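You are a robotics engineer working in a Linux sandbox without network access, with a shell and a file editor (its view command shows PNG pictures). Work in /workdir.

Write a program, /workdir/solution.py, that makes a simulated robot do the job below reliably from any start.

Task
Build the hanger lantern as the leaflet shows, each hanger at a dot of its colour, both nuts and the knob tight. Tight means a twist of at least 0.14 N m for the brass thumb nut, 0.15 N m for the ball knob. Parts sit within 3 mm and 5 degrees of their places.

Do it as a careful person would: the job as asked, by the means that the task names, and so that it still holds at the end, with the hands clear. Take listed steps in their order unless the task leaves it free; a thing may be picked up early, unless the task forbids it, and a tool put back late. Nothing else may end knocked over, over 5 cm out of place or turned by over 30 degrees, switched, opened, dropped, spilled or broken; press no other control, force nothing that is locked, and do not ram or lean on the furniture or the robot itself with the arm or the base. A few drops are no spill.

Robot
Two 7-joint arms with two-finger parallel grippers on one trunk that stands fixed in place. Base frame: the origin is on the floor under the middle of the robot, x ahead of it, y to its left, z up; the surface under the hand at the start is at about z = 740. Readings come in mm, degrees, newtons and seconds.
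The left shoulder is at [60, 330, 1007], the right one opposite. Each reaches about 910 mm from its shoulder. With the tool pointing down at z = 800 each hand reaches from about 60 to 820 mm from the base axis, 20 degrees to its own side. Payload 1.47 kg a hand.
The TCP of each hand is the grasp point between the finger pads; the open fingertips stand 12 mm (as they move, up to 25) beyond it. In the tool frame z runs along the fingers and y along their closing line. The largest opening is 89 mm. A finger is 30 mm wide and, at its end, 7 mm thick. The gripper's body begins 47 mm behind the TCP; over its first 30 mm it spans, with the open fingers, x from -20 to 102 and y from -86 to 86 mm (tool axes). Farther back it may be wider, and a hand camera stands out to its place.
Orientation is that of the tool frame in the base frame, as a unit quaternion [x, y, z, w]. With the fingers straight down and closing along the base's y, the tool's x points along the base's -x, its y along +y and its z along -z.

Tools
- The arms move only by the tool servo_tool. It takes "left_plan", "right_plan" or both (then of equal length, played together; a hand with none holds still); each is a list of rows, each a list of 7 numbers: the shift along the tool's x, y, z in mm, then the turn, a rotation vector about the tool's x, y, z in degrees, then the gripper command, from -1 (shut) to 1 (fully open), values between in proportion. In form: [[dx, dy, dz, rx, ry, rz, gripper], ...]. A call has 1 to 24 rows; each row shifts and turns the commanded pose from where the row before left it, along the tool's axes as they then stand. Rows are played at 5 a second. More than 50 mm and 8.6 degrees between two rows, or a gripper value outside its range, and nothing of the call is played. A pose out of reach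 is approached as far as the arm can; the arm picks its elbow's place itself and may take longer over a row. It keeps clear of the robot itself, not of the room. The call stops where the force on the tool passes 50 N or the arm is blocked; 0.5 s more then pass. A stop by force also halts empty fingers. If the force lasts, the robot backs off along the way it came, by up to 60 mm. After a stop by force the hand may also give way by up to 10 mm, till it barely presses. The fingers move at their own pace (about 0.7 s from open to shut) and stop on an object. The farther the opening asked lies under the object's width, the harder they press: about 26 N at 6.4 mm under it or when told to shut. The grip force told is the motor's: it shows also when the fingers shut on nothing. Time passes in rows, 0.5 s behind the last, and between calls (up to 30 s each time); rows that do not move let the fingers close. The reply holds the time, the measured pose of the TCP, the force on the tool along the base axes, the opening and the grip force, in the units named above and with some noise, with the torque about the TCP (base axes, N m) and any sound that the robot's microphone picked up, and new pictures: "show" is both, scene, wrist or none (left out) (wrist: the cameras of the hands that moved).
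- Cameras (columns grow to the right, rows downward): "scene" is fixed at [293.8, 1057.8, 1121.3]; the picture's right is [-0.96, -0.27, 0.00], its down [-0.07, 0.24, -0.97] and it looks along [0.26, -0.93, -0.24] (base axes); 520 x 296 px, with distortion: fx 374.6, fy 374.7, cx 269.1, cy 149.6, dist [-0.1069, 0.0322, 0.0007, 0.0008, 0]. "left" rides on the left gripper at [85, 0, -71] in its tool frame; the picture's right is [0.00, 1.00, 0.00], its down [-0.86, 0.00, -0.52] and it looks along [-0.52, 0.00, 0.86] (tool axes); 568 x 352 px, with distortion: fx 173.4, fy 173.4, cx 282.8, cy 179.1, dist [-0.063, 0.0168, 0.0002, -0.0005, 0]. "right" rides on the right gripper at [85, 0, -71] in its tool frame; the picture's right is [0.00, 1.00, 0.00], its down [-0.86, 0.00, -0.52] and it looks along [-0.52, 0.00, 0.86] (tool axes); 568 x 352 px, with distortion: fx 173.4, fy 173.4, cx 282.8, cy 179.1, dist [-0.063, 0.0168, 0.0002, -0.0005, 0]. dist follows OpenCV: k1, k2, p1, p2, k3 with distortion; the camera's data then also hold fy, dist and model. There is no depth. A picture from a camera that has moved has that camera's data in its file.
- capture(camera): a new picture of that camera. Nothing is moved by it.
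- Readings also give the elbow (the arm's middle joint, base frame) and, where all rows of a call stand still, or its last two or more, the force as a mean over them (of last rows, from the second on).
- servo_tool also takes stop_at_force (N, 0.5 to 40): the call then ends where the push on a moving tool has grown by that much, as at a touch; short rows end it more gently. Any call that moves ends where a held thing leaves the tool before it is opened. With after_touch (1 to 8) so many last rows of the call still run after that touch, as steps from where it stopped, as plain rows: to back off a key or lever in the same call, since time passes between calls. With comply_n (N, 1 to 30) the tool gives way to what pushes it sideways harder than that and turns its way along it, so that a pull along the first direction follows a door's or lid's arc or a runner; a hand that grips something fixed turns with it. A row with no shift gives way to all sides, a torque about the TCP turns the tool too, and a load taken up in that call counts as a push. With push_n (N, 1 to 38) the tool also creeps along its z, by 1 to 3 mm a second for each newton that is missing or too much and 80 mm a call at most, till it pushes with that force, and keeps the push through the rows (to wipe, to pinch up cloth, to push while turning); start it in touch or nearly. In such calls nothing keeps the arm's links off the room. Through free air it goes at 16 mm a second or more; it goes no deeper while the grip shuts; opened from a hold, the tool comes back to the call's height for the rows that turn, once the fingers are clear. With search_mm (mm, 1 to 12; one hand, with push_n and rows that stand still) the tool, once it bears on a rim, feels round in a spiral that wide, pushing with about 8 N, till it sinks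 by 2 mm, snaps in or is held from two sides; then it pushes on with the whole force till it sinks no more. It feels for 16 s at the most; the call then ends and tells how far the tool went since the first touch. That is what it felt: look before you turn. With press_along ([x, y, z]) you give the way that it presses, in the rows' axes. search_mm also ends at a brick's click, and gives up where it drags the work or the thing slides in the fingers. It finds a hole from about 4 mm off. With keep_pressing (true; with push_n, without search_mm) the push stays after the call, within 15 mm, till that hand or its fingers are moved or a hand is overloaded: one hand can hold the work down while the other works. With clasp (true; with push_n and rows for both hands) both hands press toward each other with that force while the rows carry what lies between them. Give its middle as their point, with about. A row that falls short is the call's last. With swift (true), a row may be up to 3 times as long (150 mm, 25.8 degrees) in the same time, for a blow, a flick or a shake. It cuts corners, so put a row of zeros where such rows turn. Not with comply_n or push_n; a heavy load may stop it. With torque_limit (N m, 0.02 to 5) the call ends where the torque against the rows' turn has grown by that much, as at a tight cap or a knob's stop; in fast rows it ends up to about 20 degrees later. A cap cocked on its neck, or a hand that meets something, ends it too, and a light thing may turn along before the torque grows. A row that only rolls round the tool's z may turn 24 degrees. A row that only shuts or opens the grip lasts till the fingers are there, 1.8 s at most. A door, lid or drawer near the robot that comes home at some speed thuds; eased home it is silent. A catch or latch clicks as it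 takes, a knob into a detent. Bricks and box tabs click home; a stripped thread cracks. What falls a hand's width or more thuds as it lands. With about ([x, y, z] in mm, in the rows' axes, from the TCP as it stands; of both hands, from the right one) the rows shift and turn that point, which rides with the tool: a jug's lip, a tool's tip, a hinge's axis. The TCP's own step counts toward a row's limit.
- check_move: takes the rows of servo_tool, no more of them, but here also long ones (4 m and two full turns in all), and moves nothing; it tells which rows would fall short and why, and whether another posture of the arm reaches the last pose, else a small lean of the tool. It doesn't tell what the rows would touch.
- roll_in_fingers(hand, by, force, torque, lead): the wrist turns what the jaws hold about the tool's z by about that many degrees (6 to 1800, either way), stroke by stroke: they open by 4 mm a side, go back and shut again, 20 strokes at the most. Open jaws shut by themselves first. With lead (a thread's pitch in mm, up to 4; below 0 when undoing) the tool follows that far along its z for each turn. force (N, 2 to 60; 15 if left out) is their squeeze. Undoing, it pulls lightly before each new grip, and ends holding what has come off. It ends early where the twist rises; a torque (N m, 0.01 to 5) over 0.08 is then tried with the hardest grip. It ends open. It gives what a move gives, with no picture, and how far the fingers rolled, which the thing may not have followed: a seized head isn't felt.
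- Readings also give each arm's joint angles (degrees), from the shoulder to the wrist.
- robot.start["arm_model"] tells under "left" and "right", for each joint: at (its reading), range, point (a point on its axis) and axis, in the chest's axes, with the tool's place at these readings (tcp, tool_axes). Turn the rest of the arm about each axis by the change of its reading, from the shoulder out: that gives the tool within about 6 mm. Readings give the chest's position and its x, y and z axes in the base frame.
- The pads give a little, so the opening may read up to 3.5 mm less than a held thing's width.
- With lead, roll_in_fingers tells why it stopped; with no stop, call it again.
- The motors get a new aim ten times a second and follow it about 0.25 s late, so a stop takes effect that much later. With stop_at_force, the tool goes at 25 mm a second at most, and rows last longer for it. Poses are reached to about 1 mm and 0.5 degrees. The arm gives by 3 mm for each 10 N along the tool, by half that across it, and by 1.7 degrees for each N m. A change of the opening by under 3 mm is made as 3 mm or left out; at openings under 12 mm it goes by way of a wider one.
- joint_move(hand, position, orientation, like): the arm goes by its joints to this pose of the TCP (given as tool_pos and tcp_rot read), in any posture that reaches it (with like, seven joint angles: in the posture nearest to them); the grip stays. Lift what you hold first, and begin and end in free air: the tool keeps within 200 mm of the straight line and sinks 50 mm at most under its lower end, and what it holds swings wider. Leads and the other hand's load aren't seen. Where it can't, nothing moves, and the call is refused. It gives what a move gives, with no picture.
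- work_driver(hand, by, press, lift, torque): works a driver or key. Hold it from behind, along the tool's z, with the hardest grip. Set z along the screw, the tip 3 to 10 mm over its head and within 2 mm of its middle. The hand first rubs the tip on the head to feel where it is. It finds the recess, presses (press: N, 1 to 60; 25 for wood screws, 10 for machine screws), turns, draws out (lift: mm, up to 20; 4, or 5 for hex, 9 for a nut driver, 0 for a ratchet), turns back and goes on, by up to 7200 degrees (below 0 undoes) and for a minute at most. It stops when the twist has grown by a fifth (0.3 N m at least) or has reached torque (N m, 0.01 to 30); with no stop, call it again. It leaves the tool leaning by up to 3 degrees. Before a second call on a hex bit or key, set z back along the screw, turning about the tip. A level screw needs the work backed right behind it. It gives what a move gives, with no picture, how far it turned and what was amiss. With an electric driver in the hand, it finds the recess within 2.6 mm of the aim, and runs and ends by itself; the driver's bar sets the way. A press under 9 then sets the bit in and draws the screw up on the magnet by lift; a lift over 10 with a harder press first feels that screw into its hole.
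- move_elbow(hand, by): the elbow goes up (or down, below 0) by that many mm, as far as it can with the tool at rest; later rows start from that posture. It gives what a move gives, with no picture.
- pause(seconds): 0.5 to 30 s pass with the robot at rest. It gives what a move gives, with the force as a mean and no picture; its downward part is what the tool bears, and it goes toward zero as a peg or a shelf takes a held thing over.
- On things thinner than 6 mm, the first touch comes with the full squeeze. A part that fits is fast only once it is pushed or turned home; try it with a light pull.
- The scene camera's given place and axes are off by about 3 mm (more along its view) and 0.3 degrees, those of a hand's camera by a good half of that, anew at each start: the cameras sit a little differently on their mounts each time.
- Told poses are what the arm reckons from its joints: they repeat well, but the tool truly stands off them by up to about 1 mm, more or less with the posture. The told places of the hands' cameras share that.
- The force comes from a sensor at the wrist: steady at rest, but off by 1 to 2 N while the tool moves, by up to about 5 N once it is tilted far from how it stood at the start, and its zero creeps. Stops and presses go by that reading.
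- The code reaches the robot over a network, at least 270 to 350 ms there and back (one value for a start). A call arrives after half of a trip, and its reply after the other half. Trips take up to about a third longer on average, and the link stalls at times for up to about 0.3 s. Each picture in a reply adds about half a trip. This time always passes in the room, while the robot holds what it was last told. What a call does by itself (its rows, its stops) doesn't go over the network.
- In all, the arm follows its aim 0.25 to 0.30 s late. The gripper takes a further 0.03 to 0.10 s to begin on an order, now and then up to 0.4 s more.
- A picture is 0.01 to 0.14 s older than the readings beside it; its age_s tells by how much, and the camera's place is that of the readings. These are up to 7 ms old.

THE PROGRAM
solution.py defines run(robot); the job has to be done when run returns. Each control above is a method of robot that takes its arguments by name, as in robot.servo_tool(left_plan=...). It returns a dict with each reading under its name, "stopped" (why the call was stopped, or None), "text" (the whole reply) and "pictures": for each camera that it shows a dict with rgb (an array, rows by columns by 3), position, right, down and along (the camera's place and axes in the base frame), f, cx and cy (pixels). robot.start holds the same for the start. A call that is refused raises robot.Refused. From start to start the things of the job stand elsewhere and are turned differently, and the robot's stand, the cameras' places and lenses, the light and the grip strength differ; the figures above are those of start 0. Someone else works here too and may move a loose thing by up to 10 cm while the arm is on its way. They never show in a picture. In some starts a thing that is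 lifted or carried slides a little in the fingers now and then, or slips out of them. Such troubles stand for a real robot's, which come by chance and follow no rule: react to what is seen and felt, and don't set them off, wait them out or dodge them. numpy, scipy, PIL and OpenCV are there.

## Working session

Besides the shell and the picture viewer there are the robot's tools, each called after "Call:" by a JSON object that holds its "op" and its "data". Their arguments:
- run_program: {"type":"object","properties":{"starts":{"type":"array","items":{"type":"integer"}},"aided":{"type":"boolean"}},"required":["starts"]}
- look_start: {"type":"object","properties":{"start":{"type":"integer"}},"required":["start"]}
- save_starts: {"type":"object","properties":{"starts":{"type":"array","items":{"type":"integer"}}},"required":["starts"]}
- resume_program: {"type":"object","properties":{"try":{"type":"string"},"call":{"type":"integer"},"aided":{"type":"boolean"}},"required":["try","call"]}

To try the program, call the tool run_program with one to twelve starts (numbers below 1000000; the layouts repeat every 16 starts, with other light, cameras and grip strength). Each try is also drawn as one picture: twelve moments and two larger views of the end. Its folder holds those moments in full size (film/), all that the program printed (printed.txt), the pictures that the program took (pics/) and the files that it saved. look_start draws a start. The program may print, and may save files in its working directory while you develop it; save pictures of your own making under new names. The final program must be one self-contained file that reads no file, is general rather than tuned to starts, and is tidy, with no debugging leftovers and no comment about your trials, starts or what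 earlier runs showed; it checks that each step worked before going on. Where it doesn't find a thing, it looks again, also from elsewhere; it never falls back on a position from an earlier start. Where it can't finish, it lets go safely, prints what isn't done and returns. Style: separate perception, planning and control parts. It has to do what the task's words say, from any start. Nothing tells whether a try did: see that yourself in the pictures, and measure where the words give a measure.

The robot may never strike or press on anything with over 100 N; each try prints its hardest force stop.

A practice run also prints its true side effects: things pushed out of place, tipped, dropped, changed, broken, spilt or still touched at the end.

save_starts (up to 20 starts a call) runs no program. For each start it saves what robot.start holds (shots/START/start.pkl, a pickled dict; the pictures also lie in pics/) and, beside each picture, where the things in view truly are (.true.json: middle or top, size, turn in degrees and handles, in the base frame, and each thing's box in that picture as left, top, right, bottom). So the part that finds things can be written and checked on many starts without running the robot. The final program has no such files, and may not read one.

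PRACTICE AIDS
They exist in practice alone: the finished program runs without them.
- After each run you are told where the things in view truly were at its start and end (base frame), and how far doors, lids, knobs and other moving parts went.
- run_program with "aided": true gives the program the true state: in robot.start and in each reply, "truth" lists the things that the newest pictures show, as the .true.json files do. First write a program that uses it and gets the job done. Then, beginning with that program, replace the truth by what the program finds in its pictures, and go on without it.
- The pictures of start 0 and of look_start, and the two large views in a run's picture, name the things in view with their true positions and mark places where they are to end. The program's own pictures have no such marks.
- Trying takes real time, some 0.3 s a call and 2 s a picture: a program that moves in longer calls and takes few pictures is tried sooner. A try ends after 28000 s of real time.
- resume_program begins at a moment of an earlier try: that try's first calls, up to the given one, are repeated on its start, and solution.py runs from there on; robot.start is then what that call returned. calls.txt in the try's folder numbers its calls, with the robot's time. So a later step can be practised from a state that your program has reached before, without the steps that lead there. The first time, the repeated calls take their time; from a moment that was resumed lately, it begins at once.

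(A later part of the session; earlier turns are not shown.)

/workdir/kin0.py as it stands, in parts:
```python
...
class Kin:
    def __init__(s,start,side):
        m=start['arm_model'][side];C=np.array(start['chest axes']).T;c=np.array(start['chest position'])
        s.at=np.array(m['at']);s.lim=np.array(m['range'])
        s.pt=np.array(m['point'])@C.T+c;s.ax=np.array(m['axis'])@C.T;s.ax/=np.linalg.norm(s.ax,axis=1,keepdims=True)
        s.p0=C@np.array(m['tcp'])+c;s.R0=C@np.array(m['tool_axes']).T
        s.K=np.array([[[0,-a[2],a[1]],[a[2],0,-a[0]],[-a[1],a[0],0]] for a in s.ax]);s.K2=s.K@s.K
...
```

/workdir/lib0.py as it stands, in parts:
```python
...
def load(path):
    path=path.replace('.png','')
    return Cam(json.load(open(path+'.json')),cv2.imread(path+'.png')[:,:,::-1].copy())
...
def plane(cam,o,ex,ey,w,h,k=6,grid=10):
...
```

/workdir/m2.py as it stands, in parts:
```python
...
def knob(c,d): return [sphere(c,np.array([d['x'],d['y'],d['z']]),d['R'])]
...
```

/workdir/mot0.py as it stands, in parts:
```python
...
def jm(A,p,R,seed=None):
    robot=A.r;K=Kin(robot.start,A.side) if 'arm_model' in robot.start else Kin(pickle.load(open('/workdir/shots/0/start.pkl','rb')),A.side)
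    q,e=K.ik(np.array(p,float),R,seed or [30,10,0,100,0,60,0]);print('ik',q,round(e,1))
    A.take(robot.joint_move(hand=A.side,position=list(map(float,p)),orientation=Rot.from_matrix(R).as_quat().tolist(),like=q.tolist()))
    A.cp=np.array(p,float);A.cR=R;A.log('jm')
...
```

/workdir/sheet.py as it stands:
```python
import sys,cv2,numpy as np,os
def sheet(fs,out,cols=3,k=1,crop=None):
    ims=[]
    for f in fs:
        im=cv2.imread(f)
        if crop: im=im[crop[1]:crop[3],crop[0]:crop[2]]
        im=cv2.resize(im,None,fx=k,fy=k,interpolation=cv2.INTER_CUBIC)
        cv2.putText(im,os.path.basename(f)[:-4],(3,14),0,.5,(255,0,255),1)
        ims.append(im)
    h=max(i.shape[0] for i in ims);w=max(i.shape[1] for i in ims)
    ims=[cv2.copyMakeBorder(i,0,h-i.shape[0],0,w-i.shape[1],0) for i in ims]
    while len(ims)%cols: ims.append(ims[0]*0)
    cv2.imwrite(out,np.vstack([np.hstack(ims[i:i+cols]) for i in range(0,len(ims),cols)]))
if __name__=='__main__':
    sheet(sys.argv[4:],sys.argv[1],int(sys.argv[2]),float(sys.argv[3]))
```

View /workdir/v/s.png

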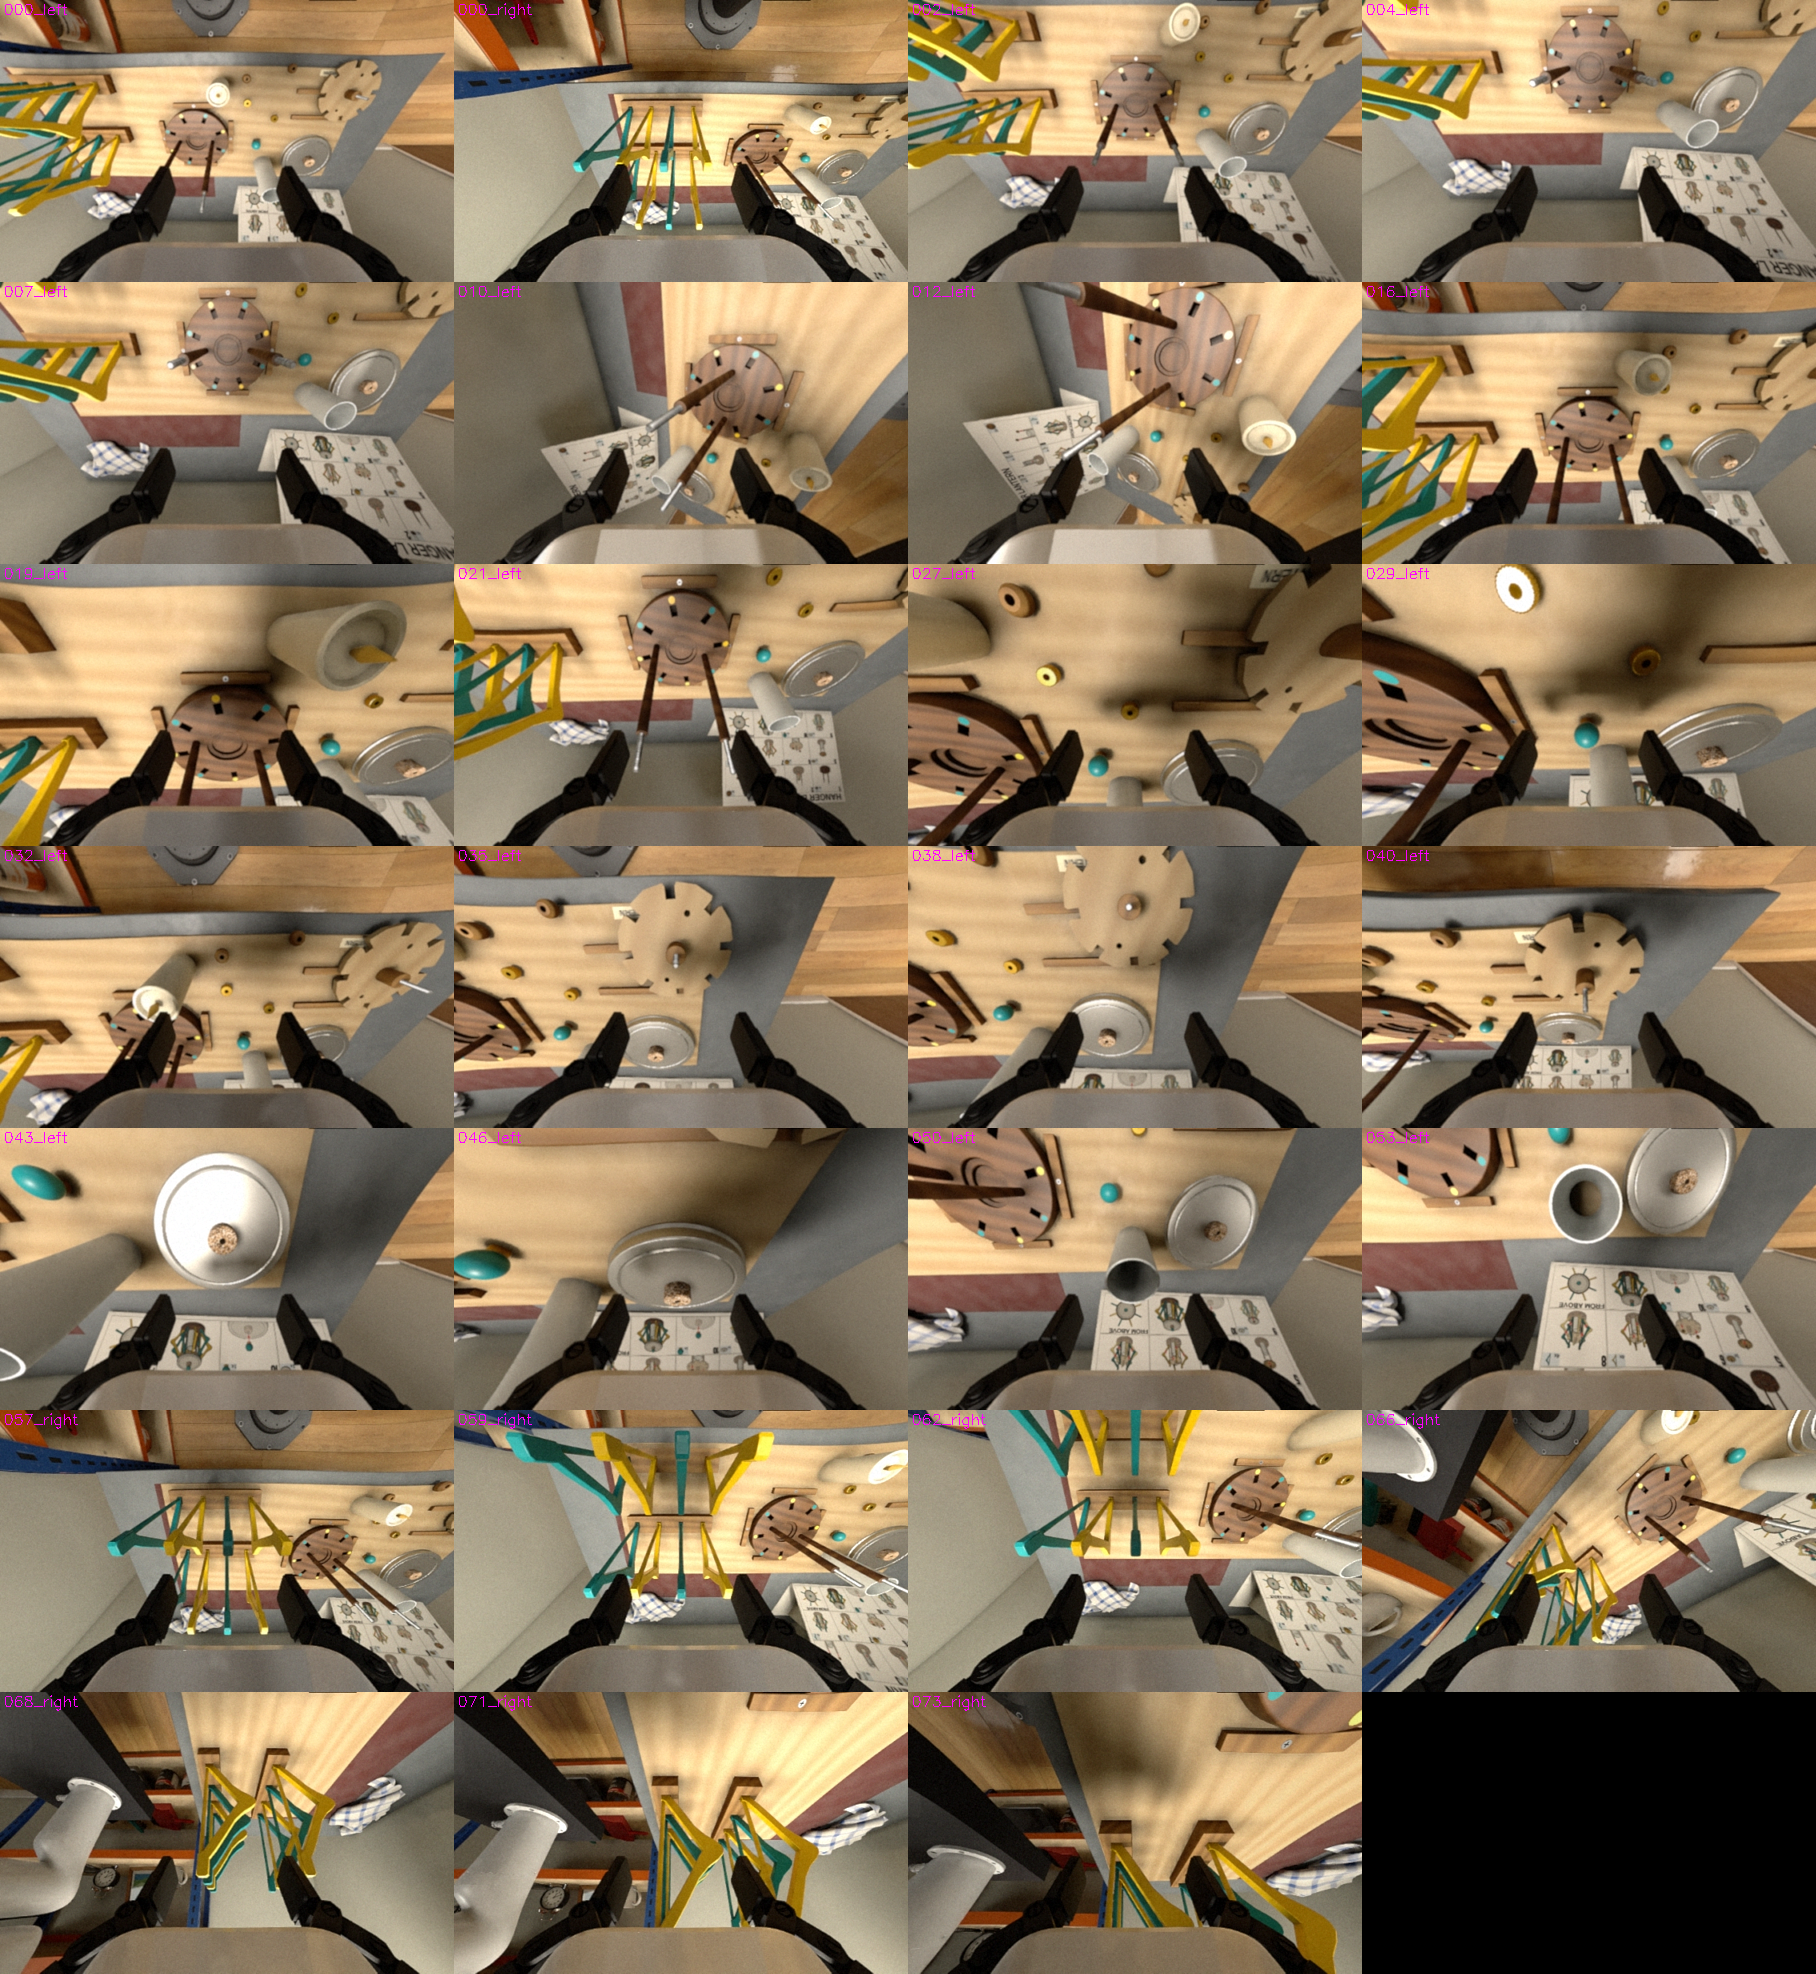

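```bash
cd /workdir; python - <<'E'
from lib0 import *
ims=[]
for n in ['068','071','073']:
    C=load(f'runs/004_start0/pics/{n}_right.png')
    ims.append(plane(C,[450,-215,880],[1,0,0],[0,0,-1],120,280,4,10))
C=load('runs/004_start0/pics/059_right.png')
a=cv2.resize(C.rgb[10:130,230:410,::-1],None,fx=4,fy=4,interpolation=cv2.INTER_CUBIC)
C=load('runs/004_start0/pics/038_left.png')
b=cv2.resize(C.rgb[0:160,190:370,::-1],None,fx=4,fy=4,interpolation=cv2.INTER_CUBIC)
cv2.imwrite('v/a.png',np.hstack(ims+[np.vstack([a,b])]))
E
```

```text
(no output)
```

View /workdir/v/a.png

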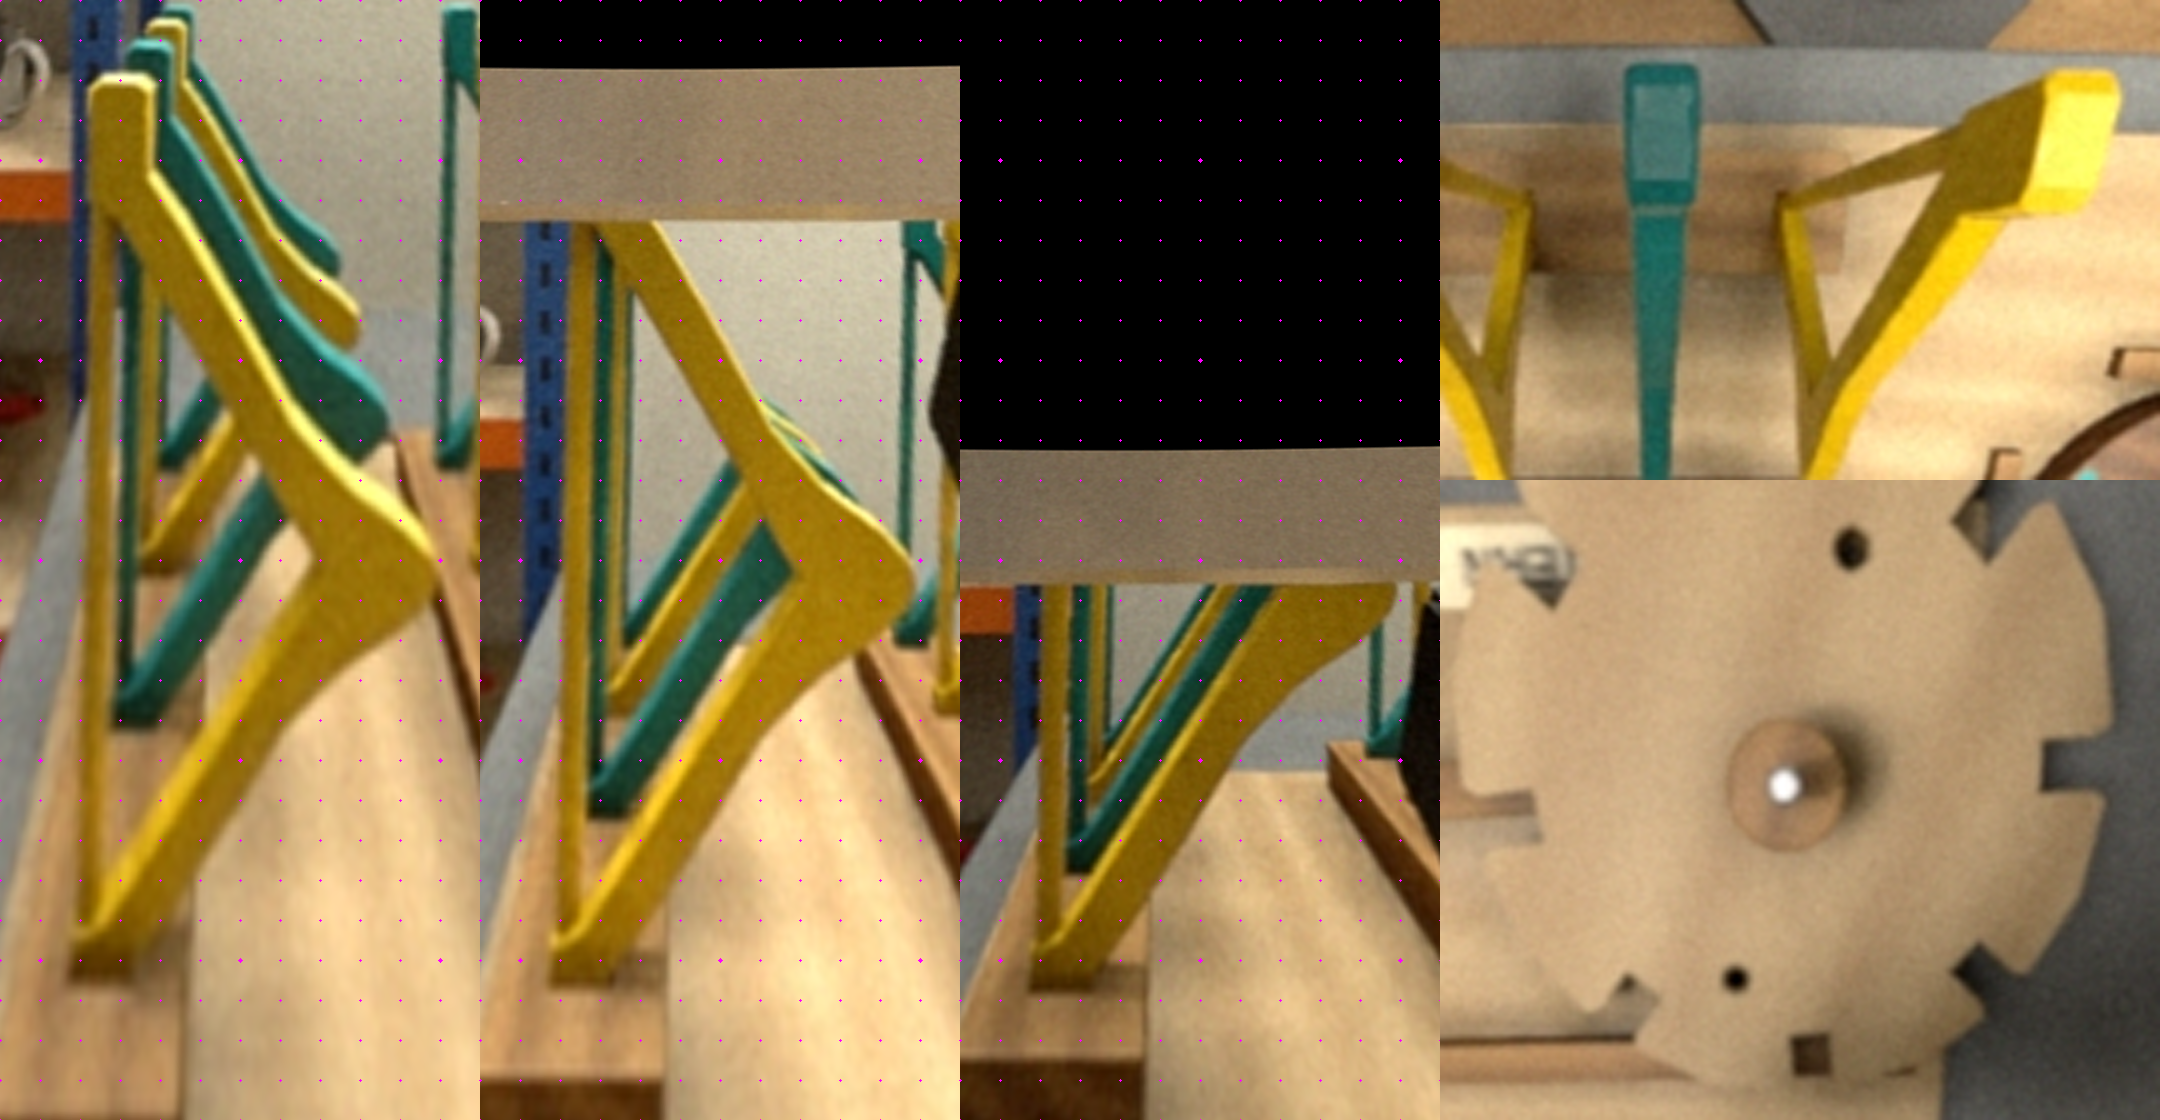

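```bash
mkdir -p /workdir/src /workdir/exp; cd /workdir; cat > src/10_geometry.py <<'E'
"""Builds the hanger lantern: candle, sleeve, beads, disc, nuts, hangers, lid and knob.

Lengths are in mm, angles in degrees, forces in N, all in the robot's base frame unless said otherwise.
"""
from dataclasses import dataclass, field, replace

import cv2
import numpy as np
from scipy.ndimage import gaussian_filter1d, maximum_filter
from scipy.optimize import least_squares
from scipy.spatial.transform import Rotation


class Trouble(Exception):
    """A step did not go as it should."""


class Slipped(Trouble):
    """The held part has left the fingers."""


# ======================================================================================================
# Geometry
# ======================================================================================================

X, Y, Z = np.eye(3)


def rot(axis, degrees):
    return Rotation.from_rotvec(np.asarray(axis, float) * np.radians(degrees)).as_matrix()


def rotvec(matrix):
    return Rotation.from_matrix(matrix).as_rotvec(degrees=True)


def heading(azimuth):
    return np.array([np.cos(np.radians(azimuth)), np.sin(np.radians(azimuth)), 0.0])


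def azimuth_of(vector):
    return float(np.degrees(np.arctan2(vector[1], vector[0])))


def wrap(angle, period=360.0):
    return (angle + period / 2) % period - period / 2


def unit(vectors):
    return vectors / (np.linalg.norm(vectors, axis=-1, keepdims=True) + 1e-12)


def flat(vector):
    return np.asarray(vector, float) * [1, 1, 0]


def lean(azimuth, tilt):
    """Tool axes with the fingers down, tilted toward the azimuth, and the camera on that side."""
    return rot(Z, azimuth) @ rot(Y, -tilt) @ np.diag([1.0, -1.0, -1.0])


@dataclass(frozen=True, eq=False)
class Pose:
    p: np.ndarray
    R: np.ndarray = field(default_factory=lambda: np.eye(3))

    def __matmul__(self, other):
        if isinstance(other, Pose):
            return Pose(self.p + self.R @ other.p, self.R @ other.R)
        return np.asarray(other, float) @ self.R.T + self.p

    def __add__(self, shift):
        return Pose(self.p + shift, self.R)

    def __sub__(self, shift):
        return Pose(self.p - shift, self.R)

    @property
    def inv(self):
        return Pose(-self.R.T @ self.p, self.R.T)

    @property
    def yaw(self):
        return azimuth_of(self.R[:, 0])

    @property
    def tilt(self):
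        return float(np.degrees(np.arccos(np.clip(self.R[2, 2], -1, 1))))

    def turned(self, matrix, about):
        return Pose(about + matrix @ (self.p - about), matrix @ self.R)

    def toward(self, other, share):
        turn = rotvec(self.R.T @ other.R)
        return Pose(self.p + share * (other.p - self.p), self.R @ rot(turn, share))


def upright(position, yaw=0.0):
    return Pose(np.asarray(position, float), rot(Z, yaw))

E
cat > src/40_kin.py <<'E'

class Kinematics:
    """One arm's joints. All methods take any number of leading axes."""

    SEEDS = np.array([[0, 10, 0, 100, roll, 60, spin] for roll, spin in
                      ((0, 0), (-90, 90), (90, -90), (-150, 120), (150, -120))], float)

    def __init__(self, start, side):
        model = start["arm_model"][side]
        chest = Pose(np.array(start["chest position"], float), np.array(start["chest axes"], float).T)
        self.zero = np.array(model["at"], float)
        self.limits = np.array(model["range"], float)
        self.points = chest @ model["point"]
        self.axes = unit(np.array(model["axis"]) @ chest.R.T)
        self.tool = chest @ Pose(np.array(model["tcp"], float), np.array(model["tool_axes"], float).T)
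        self.cross = np.cross(np.eye(3), self.axes[:, None])
        self.shoulder = self.points[0]

    def forward(self, q):
        """Tool position and axes, and a point on each joint's axis with its direction."""
        angles = np.radians(q - self.zero)[..., None, None]
        turns = np.eye(3) + np.sin(angles) * self.cross + (1 - np.cos(angles)) * (self.cross @ self.cross)
        turn, shift = np.broadcast_to(np.eye(3), q.shape[:-1] + (3, 3)), np.zeros(3)
        points, axes = [], []
        for joint in range(7):
            points.append(turn @ self.points[joint] + shift)
            axes.append(turn @ self.axes[joint])
            turn = turn @ turns[..., joint, :, :]
            shift = points[-1] - turn @ self.points[joint]
        return turn @ self.tool.p + shift, turn @ self.tool.R, np.stack(points, -2), np.stack(axes, -2)

    def pose(self, q):
        return Pose(*self.forward(np.asarray(q, float))[:2])

    def inverse(self, position, axes, seed, rounds=30):
        """Joint angles near the seed, with its upper-arm roll, and whether they reach the pose."""
        q = np.array(seed, float)
        for _ in range(rounds):
            at, facing, points, joints = self.forward(q)
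            twist = rotvec((axes @ facing.swapaxes(-1, -2)).reshape(-1, 3, 3)).reshape(at.shape)
            error = np.concatenate([position - at, 200 * np.radians(twist)], -1)
            jacobian = np.concatenate([np.cross(joints, at[..., None, :] - points), 200 * joints], -1)
            jacobian[..., 2, :] = 0
            normal = jacobian.swapaxes(-1, -2) @ jacobian + 9 * np.eye(6)
            step = np.degrees(jacobian @ np.linalg.solve(normal, error[..., None]))[..., 0]
            q += step * np.minimum(1, 25 / (np.abs(step).max(-1, keepdims=True) + 1e-9))
            q[..., 3] = np.maximum(q[..., 3], self.straight + 1)
        q[..., [4, 6]] = wrap(q[..., [4, 6]])
        return q, np.linalg.norm(error, axis=-1) < 0.5

    def postures(self, position, axes):
        """Elbow-up joint angles for each of the wrist's ways of reaching the poses."""
        seeds = np.broadcast_to(self.SEEDS, position.shape[:-1] + self.SEEDS.shape).copy()
        wrist = position - 247 * axes[..., 2] - self.shoulder
        seeds[..., 0] = self.axes[0, 2] * np.degrees(np.arctan2(wrist[..., 1], wrist[..., 0]))[..., None]
        return self.inverse(position[..., None, :], axes[..., None, :, :], seeds)

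    def room(self, q):
        """How far the joints are from their ends, a stretched elbow and a straight wrist."""
        ends = np.minimum(q - self.limits[:, 0], self.limits[:, 1] - q).min(-1)
        return np.minimum.reduce([ends, q[..., 3] - self.straight, np.abs(q[..., 5]) + 5])
E
python - <<'E'
import pickle,time
exec(open('src/10_geometry.py').read()); exec(open('src/40_kin.py').read())
np.set_printoptions(precision=1,suppress=True,linewidth=200)
s=pickle.load(open('shots/0/start.pkl','rb'))
for side in ['left','right']:
    K=Kinematics(s,side)
    for q4 in range(0,181,10):
        q=np.array([0,0,0,q4,0,0,0.]);p,R,P,A=K.forward(q); print(q4,round(np.linalg.norm(P[4]-P[0]),1),end='; ')
    print(); print(K.forward(np.array([0,0,0,90,0,90,0.])))
E
```

```text
0 636.0; 10 644.7; 20 648.6; 30 647.6; 40 641.6; 50 630.9; 60 615.3; 70 595.2; 80 570.5; 90 541.5; 100 508.5; 110 471.7; 120 431.4; 130 387.9; 140 341.6; 150 292.9; 160 242.4; 170 190.8; 180 139.1; 
(array([ 530.7,  330. , 1130.7]), array([[ 1.,  0., -0.],
       [ 0., -1., -0.],
       [-0.,  0., -1.]]), array([[  59.8,  329.9, 1007. ],
       [  59.8,  329.9, 1007. ],
       [  59.8,  329.9, 1300. ],
       [ 112.3,  330. , 1300. ],
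       [ 454.7,  330. , 1377.5],
       [ 454.7,  330. , 1377.5],
       [ 530.7,  330. , 1280.5]]), array([[ 0.,  0., -1.],
       [-0.,  1.,  0.],
       [-0., -0., -1.],
       [-0.,  1.,  0.],
       [-1., -0., -0.],
       [-0.,  1., -0.],
       [ 0.,  0.,  1.]]))
0 636.0; 10 644.8; 20 648.7; 30 647.6; 40 641.7; 50 630.9; 60 615.4; 70 595.2; 80 570.5; 90 541.6; 100 508.6; 110 471.7; 120 431.4; 130 387.9; 140 341.6; 150 293.0; 160 242.5; 170 190.8; 180 139.1; 
(array([ 531. , -329.8, 1130.8]), array([[ 1.,  0.,  0.],
       [ 0., -1.,  0.],
       [ 0., -0., -1.]]), array([[  60. , -330.1, 1007. ],
       [  60. , -330.1, 1007. ],
       [  60. , -330.1, 1300. ],
       [ 112.5, -330. , 1300. ],
       [ 455. , -329.9, 1377.6],
       [ 455. , -329.9, 1377.6],
       [ 531. , -329.8, 1280.6]]), array([[ 0.,  0.,  1.],
       [-0.,  1.,  0.],
       [-0., -0.,  1.],
       [-0.,  1.,  0.],
       [ 1.,  0.,  0.],
       [-0.,  1.,  0.],
       [ 0.,  0., -1.]]))
```

```bash
cd /workdir; cat runs/005_start0/solution.py; python sheet.py v/s.png 3 1.1 $(ls runs/005_start0/pics/*.png | grep -v 000_ | head -12)
```

```text
import sys; sys.path.insert(0,'/workdir')
from mot0 import *
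from kin0 import *
np.set_printoptions(precision=1,suppress=True)
def jm(robot,A,p,R,seed):
    K=Kin(robot.start,A.side);q,e=K.ik(np.array(p,float),R,seed);print('ik',q,e)
    A.take(robot.joint_move(hand=A.side,position=list(map(float,p)),orientation=Rot.from_matrix(R).as_quat().tolist(),like=q.tolist()))
    A.cp=np.array(p,float);A.cR=R;A.log('jm')
def run(robot):
    L=Arm(robot,'left');Rr=Arm(robot,'right')
    L.go([560,150,1100],ori())
    Rr.go([400,-260,1150],ori())
    jm(robot,Rr,[480,-20,1130],lean(60,90),[45,0,0,100,0,70,0])
    Rr.still(2,show='both')
    for g in (1,0,-0.5):
        L.go([560,120,1110],ori(60),g=g);L.still(3);Rr.look()
    L.go([560,120,1110],ori(150));L.still(2);Rr.look()
    L.go([560,120,1030],ori(150));L.still(2);Rr.look()
    L.go([560,120,1110],ori(240));L.still(2);Rr.look()
    L.go([560,120,1030],ori(240));L.still(2);Rr.look()
    L.still(2,show='wrist')
    L.still(4,g=-1,show='wrist')
    print(L.rep['text'])
    print(robot.check_move(left_plan=[[0,0,-200,0,0,0,1]])['text'])
    print(robot.check_move(left_plan=[[0,0,20,0,0,0,1]]))
```

View /workdir/v/s.png

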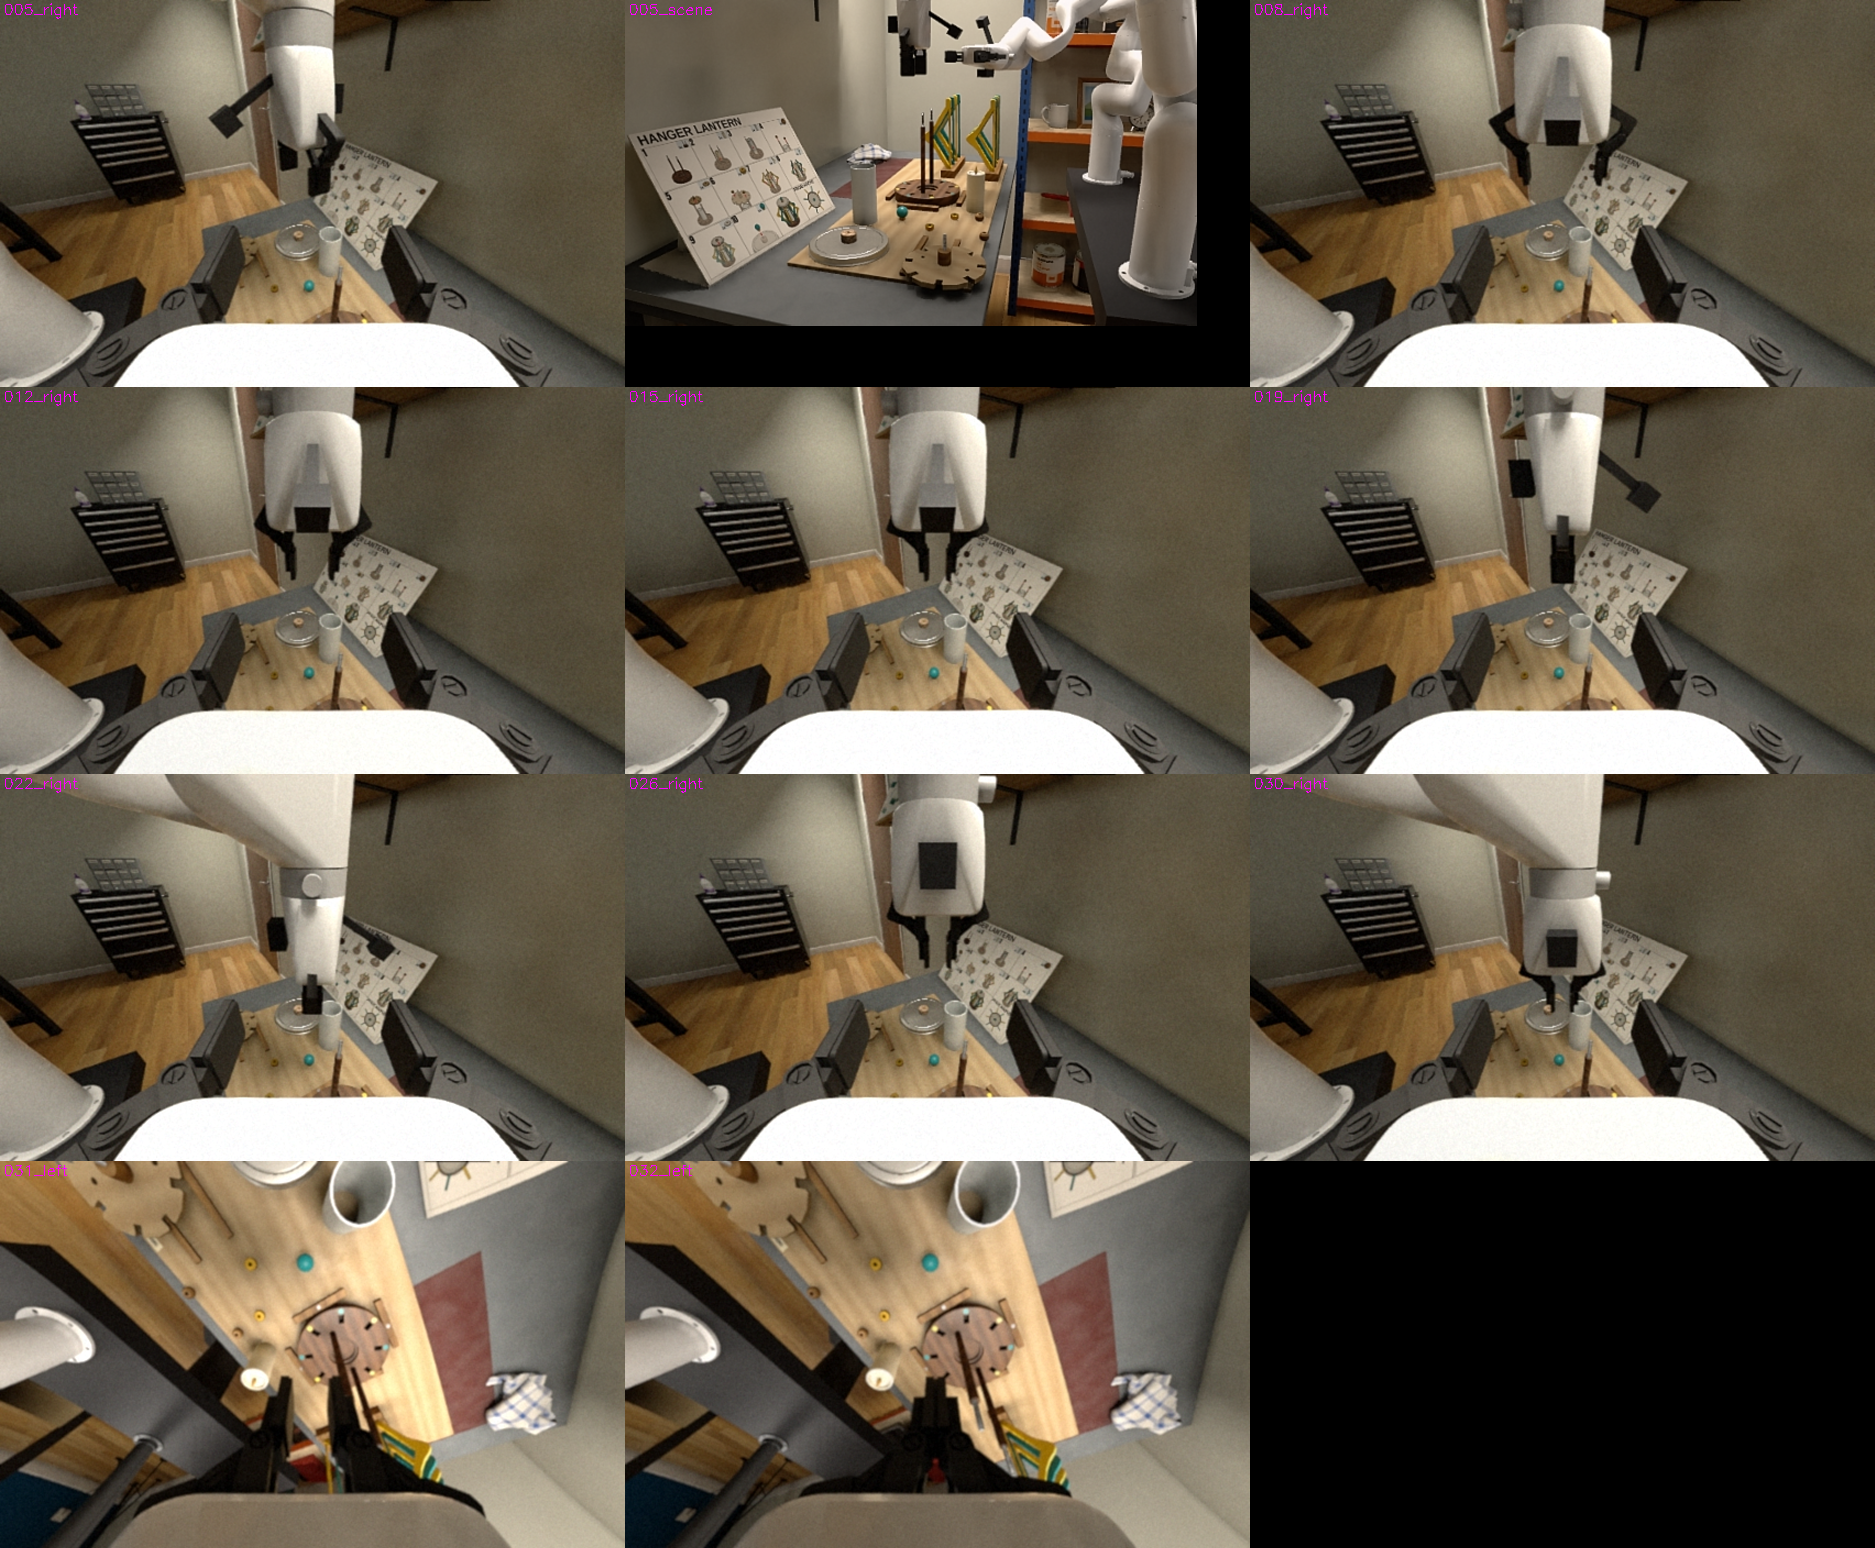

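```bash
cd /workdir; sed -i 's/self.straight/self.STRAIGHT/g; s/^    SEEDS = np.array/    STRAIGHT = 23.0\n    SEEDS = np.array/' src/40_kin.py
cat > exp/ctl.py <<'E'

import pickle
np.set_printoptions(precision=1,suppress=True,linewidth=200)
def tipz(gap): return 12+np.sqrt(55**2-(gap/2-9)**2)-42.04
class H:
    def __init__(s,robot,side,start=None,gap=None):
        s.robot,s.side=robot,side
        s.kin=Kinematics(robot.start if 'arm_model' in robot.start else pickle.load(open('/workdir/shots/0/start.pkl','rb')),side)
        s.take(robot.start);s.aim=s.pose;s.g=1. if gap is None else gap/44.5-1
    def take(s,r):
        s.r=r;k=s.side+'_'
        s.pose=Pose(np.array(r[k+'tool_pos']),Rotation.from_quat(r[k+'tcp_rot']).as_matrix())
        s.F=np.array(r[k+'force']);s.T=np.array(r[k+'torque']);s.gap=r[k+'finger_gap'];s.q=np.array(r[k+'joint angles'])
        return r
    def log(s,tag):
        ex=[l for l in s.r['text'].split('\n') if not l.startswith(('t:','left_','right_','chest','left joints','right joints'))]
        print(s.side[0],tag,'p',s.pose.p,'err',s.pose.p-s.aim.p,rotvec(s.pose.R@s.aim.R.T),'F',s.F,'T',s.T.tolist(),'gap',s.gap,'q',s.q.round().astype(int).tolist(),'t',s.r['t'],*[e[:200] for e in ex])
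    def rows(s,poses):
        out=[];a=s.aim
        for b in poses:
            d=a.inv@b;out.append([float(v) for v in [*d.p,*rotvec(d.R),s.g]]);a=b
        return out
    def play(s,poses,tag='go',**kw):
        while poses:
            now,poses=poses[:24],poses[24:]
            k=dict(kw)
            if poses:k.pop('show',None)
            a=s.aim
            r=s.take(s.robot.servo_tool(**{s.side+'_plan':s.rows(now)},**k));s.aim=now[-1]
            if 'out of reach' in r['text']: s.log(tag);raise Trouble('reach')
            if r['stopped'] or 'push_n' in k or 'comply_n' in k:
                d=now[-1].p-a.p
                if 'line' in r['text'] and np.linalg.norm(rotvec(a.R.T@now[-1].R))<.01: s.aim=Pose(a.p+unit(d)*(unit(d)@(s.pose.p-a.p)),a.R)
                else: s.aim=s.pose
                if r['stopped']:break
        s.log(tag);return r
    def go(s,to,step=30,turn=8,settle=0,**kw):
        if not isinstance(to,Pose): to=s.aim+np.array(to,float)
        n=int(max(1,np.ceil(np.linalg.norm(to.p-s.aim.p)/step),np.ceil(np.linalg.norm(rotvec(s.aim.R.T@to.R))/turn)))
        return s.play([s.aim.toward(to,(i+1)/n) for i in range(n)]+[to]*settle,**kw)
    def touch(s,d,f=2,step=2,**kw): return s.go(d,step=step,stop_at_force=f,tag='touch',**kw)
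    def grip(s,gap,n=1,**kw):
        s.g=gap/44.5-1;return s.play([s.aim]*n,tag='grip',**kw)
    def still(s,n=2,**kw): return s.play([s.aim]*n,tag='still',**kw)
    def jm(s,to,q=None):
        if q is None:
            qs,ok=s.kin.postures(to.p,to.R);room=s.kin.room(qs)
            sc=np.where(ok,np.minimum(room,25)-.02*np.abs(qs-s.q).sum(1),-999);q=qs[sc.argmax()]
            if not ok.any(): raise Trouble('ik')
        s.take(s.robot.joint_move(hand=s.side,position=to.p.tolist(),orientation=Rotation.from_matrix(to.R).as_quat().tolist(),like=q.tolist()))
        s.aim=to;s.log('jm')
    def look(s): return s.robot.capture(camera=s.side)
def tell(r,*names):
    for t in r.get('truth',[]):
        if any(n in t['name'] for n in names): print('    truth',t['name'],t['centre'],t['yaw'],t['tilt'],t['foot_top_z'])
def V(*a): return np.array(a,float)
def P(p,az,tilt): return Pose(np.array(p,float),lean(az,tilt))
E
cat > exp/e1.py <<'E'
B=V(567.3,4.3,0)
def run(robot):
    L=H(robot,'left');R=H(robot,'right')
    R.jm(P([380,-230,1120],20,0))
    L.jm(P([450,150,1100],-30,10))
    # candle
    az=-35;C=V(425,74,822);t=45
    g=P(C-10*heading(az),az,t)
    L.jm(g-50*g.R[:,2]+60*Z);L.grip(62);L.go(g-50*g.R[:,2],show='wrist');L.go(g,step=15,settle=1,show='wrist');L.grip(0)
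    tell(L.go(60*Z,step=15,show='both'),'candle')
    g=P(B+[-10,0,865],0,t)
    L.jm(g-70*X+15*Z);L.go(g-70*X,show='wrist');tell(L.go(g,step=15,settle=2,show='both'),'candle')
    tell(L.touch(-35*Z,show='both'),'candle')
    L.grip(51);tell(L.go(-70*X,step=15,show='both'),'candle')
    # sleeve
    az=-10;t=78;S=V(667,210,865);d=8*np.sin(np.radians(t))+15*np.cos(np.radians(t))+8.5
    g=P(S-d*heading(az),az,t)
    L.go(V(-20,0,60));L.jm(g-90*heading(az)+70*Z);L.grip(72);L.go(g-60*heading(az),show='wrist');L.go(g,step=15,settle=1,show='wrist');L.grip(0)
    tell(L.go(130*Z,step=20,show='both'),'sleeve')
    g=P(B+[-d,0,1000],0,t)
    L.jm(g-70*X);tell(L.still(1,show='both'),'sleeve');tell(L.go(g,step=15,settle=2,show='both'),'sleeve')
    L.touch(-95*Z,step=5);tell(L.still(1,show='both'),'sleeve')
    tell(L.touch(-30*Z,show='both'),'sleeve')
    L.grip(63);tell(L.go(-70*X,step=15,show='both'),'sleeve','candle')
    L.go(V(-20,0,120))
    L.jm(P([480,120,1080],-25,10))
    # beads
    for b,py in (((405,138),-46),((381,244),46)):
        t=0;az=-25
        g=P([*b,749+2+25],az,t)
        L.jm(g+80*Z);L.grip(35);L.go(g+30*Z,show='wrist');L.go(g,step=10,settle=1,show='wrist');L.grip(0)
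        tell(L.go(100*Z,show='wrist'),'bead')
        g=P(B+[0,py,989+27+10],az,t)
        L.go(V(0,0,160));L.jm(g);tell(L.still(2,show='both'),'bead')
        tell(L.touch(-50*Z,show='both'),'bead')
        L.grip(30);tell(L.go(60*Z,step=15,show='both'),'bead')
        L.jm(P([450,150,1050],-25,0))
E
cat > b.sh <<'E'
#!/bin/bash
cd /workdir; cat src/10_geometry.py src/40_kin.py exp/ctl.py exp/$1.py > solution.py; python -c "import ast;ast.parse(open('solution.py').read())"
E
chmod +x b.sh; ./b.sh e1
python - <<'E'
exec(open('solution.py').read())
import time
K=Kinematics(pickle.load(open('shots/0/start.pkl','rb')),'left')
for p in [P([418,80,822],-35,45),P([385,100,900],-35,45),P([557,4,865],0,45),P([487,4,880],0,45),P([647,213,865],-10,78),P([560,230,935],-10,78),P([480,4,1000],0,78),P([548,4,890],0,78),P([480,4,890],0,78)]:
    t=time.time();q,ok=K.postures(p.p,p.R);print(p.p,round(time.time()-t,3));print(np.c_[q,K.room(q)][ok])
E
```

```text
[418.  80. 822.] 0.007
[[  34.8   12.7    0.   164.7   -0.2  -42.4    0.    16.3]
 [  34.9    2.7    0.   144.7  179.7   12.4 -179.8   -4.8]
 [  34.9    2.7    0.   144.7  179.7   12.4 -179.8   -4.8]
 [  34.9    2.7    0.   144.7  179.7   12.4 -179.8   -4.8]
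 [  34.9    2.7    0.   144.7  179.7   12.4 -179.8   -4.8]]
[385. 100. 900.] 0.006
[[  36.2  -17.9    0.   173.9    2.4  -21.    -1.4    7.1]
 [  34.9  -15.3    0.   148.  -178.3   -2.3  178.3   -3.3]
 [  34.9  -15.3    0.   148.  -178.3   -2.3  178.3   -3.3]
 [  34.9  -15.3    0.   148.  -178.3   -2.3  178.3   -3.3]
 [  34.9  -15.3    0.   148.  -178.3   -2.3  178.3   -3.3]]
[557.   4. 865.] 0.006
[[ 36.7  18.9   0.  120.1 -85.   25.1 112.3  30.1]
 [ 36.7  18.9   0.  120.1 -85.   25.1 112.3  30.1]
 [ 52.7  34.5   0.  103.1 105.9 -35.8 -66.5  40.8]
 [ 36.7  18.9   0.  120.1 -85.   25.1 112.3  30.1]
 [ 36.7  18.9   0.  120.1 -85.   25.1 112.3  30.1]]
[487.   4. 880.] 0.005
[[ 43.    8.7   0.  131.  -82.7  29.1 115.   34.1]
 [ 43.    8.7   0.  131.  -82.7  29.1 115.   34.1]
 [ 60.1  26.3   0.  115.3 104.9 -39.4 -58.1  44.4]
 [ 43.    8.7   0.  131.  -82.7  29.1 115.   34.1]
 [ 43.    8.7   0.  131.  -82.7  29.1 115.   34.1]]
[647. 213. 865.] 0.005
[[  12.3   44.6    0.   131.9    2.3  -74.4   -0.1   20.6]
 [  11.8   20.5    0.   133.2 -177.7   51.7  179.    -4. ]
 [  11.8   20.5    0.   133.2 -177.7   51.7  179.    -4. ]
 [  11.8   20.5    0.   133.2 -177.7   51.7  179.    -4. ]
 [  11.8   20.5    0.   133.2 -177.7   51.7  179.    -4. ]]
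[560. 230. 935.] 0.005
[[  12.6   24.2    0.   154.5    2.6  -76.8   -0.1   18.2]
 [  11.9   -4.3    0.   150.7 -177.3   44.4  178.5   -3.5]
 [  11.9   -4.3    0.   150.7 -177.3   44.4  178.5   -3.5]
 [  11.9   -4.3    0.   150.7 -177.3   44.4  178.5   -3.5]
 [  11.9   -4.3    0.   150.7 -177.3   44.4  178.5   -3.5]]
[ 480.    4. 1000.] 0.005
[[  55.3   -1.9    0.   138.4 -108.    57.7  138.    37. ]
 [  55.3   -1.9    0.   138.4 -108.    57.7  138.    37. ]
 [  55.3   -1.9    0.   138.4 -108.    57.7  138.    37. ]
 [  55.3   -1.9    0.   138.4 -108.    57.7  138.    37. ]
 [  55.3   -1.9    0.   138.4 -108.    57.7  138.    37. ]]
[548.   4. 890.] 0.005
[[  48.3   20.3    0.   129.1 -121.9   59.3  153.8   21.2]
 [  48.3   20.3    0.   129.1 -121.9   59.3  153.8   21.2]
 [  48.3   20.3    0.   129.1 -121.9   59.3  153.8   21.2]
 [  48.3   20.3    0.   129.1 -121.9   59.3  153.8   21.2]
 [  48.3   20.3    0.   129.1 -121.9   59.3  153.8   21.2]]
[480.   4. 890.] 0.005
[[  56.7   14.7    0.   137.9 -115.    64.4  154.8   20.2]
 [  56.7   14.7    0.   137.9 -115.    64.4  154.8   20.2]
 [  56.7   14.7    0.   137.9 -115.    64.4  154.8   20.2]
 [  56.7   14.7    0.   137.9 -115.    64.4  154.8   20.2]
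 [  56.7   14.7    0.   137.9 -115.    64.4  154.8   20.2]]
```

```bash
cd /workdir; python - <<'E'
import re
s=open('src/40_kin.py').read()
s=re.sub(r'    SEEDS = np.array.*?float\)\n','''    SEEDS = np.array([[0, 10, 0, 100, *wrist] for wrist in
                      ((0, 60, 0), (-90, 60, 110), (90, 60, -110), (0, -50, 0), (60, -70, -40), (-60, -70, 40))], float)
''',s,flags=re.S)
open('src/40_kin.py','w').write(s)
s=open('exp/e1.py').read()
s=s.replace('az=-10;t=78','az=22;t=78').replace("L.jm(g-90*heading(az)+70*Z)","L.jm(P([480,200,1000],20,60));L.jm(g-70*heading(az)+70*Z)").replace('az=-35;C','az=0;C').replace("L.go(130*Z,step=20,show='both'),'sleeve')","L.go(130*Z,step=20,show='both'),'sleeve');L.jm(P([490,150,1000],10,t))")
open('exp/e1.py','w').write(s)
E
./b.sh e1; python - <<'E'
exec(open('/workdir/solution.py').read())
K=Kinematics(pickle.load(open('/workdir/shots/0/start.pkl','rb')),'left')
for p in [P([415,74,822],0,45),P([380,74,917],0,45),P([480,200,1000],20,60),P([647,203,865],22,78),P([585,177,935],22,78),P([490,150,1000],10,78),P([480,4,1000],0,78),P([548,4,890],0,78),P([480,4,890],0,78)]:
    q,ok=K.postures(p.p,p.R);print(p.p);print(np.unique(np.c_[q,K.room(q)][ok].round(),axis=0))
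E
```

```text
[415.  74. 822.]
[[  43.    3.    0.  148. -103.   30.  138.   33.]
 [  65.   21.    0.  146.   79.  -41.  -18.   35.]]
[380.  74. 917.]
[[ 48. -19.   0. 155. -74.  33. 109.  26.]
 [ 71.   4.   0. 141. 107. -44. -50.  40.]]
[ 480.  200. 1000.]
[[ 32. -24.   0. 151. -84.  44. 114.  30.]
 [ 51.   2.   0. 139.  96. -55. -45.  40.]]
[647. 203. 865.]
[[  27.   26.    0.  125. -123.   60.  156.   19.]
 [  34.   51.    0.  113.   60.  -69.  -14.   26.]]
[585. 177. 935.]
[[  34.   10.    0.  136. -112.   61.  148.   27.]
 [  42.   36.    0.  124.   70.  -70.  -19.   25.]]
[ 490.  150. 1000.]
[[  41.  -16.    0.  153. -112.   55.  139.   28.]
 [  54.   14.    0.  147.   69.  -70.  -18.   25.]]
[ 480.    4. 1000.]
[[  55.   -2.    0.  138. -108.   58.  138.   37.]
 [  65.   24.    0.  128.   74.  -68.  -27.   27.]]
[548.   4. 890.]
[[  48.   20.    0.  129. -122.   59.  154.   21.]
 [  56.   45.    0.  119.   60.  -69.  -14.   26.]]
[480.   4. 890.]
[[  57.   15.    0.  138. -115.   64.  155.   20.]
 [  64.   42.    0.  127.   67.  -73.  -10.   22.]]
```

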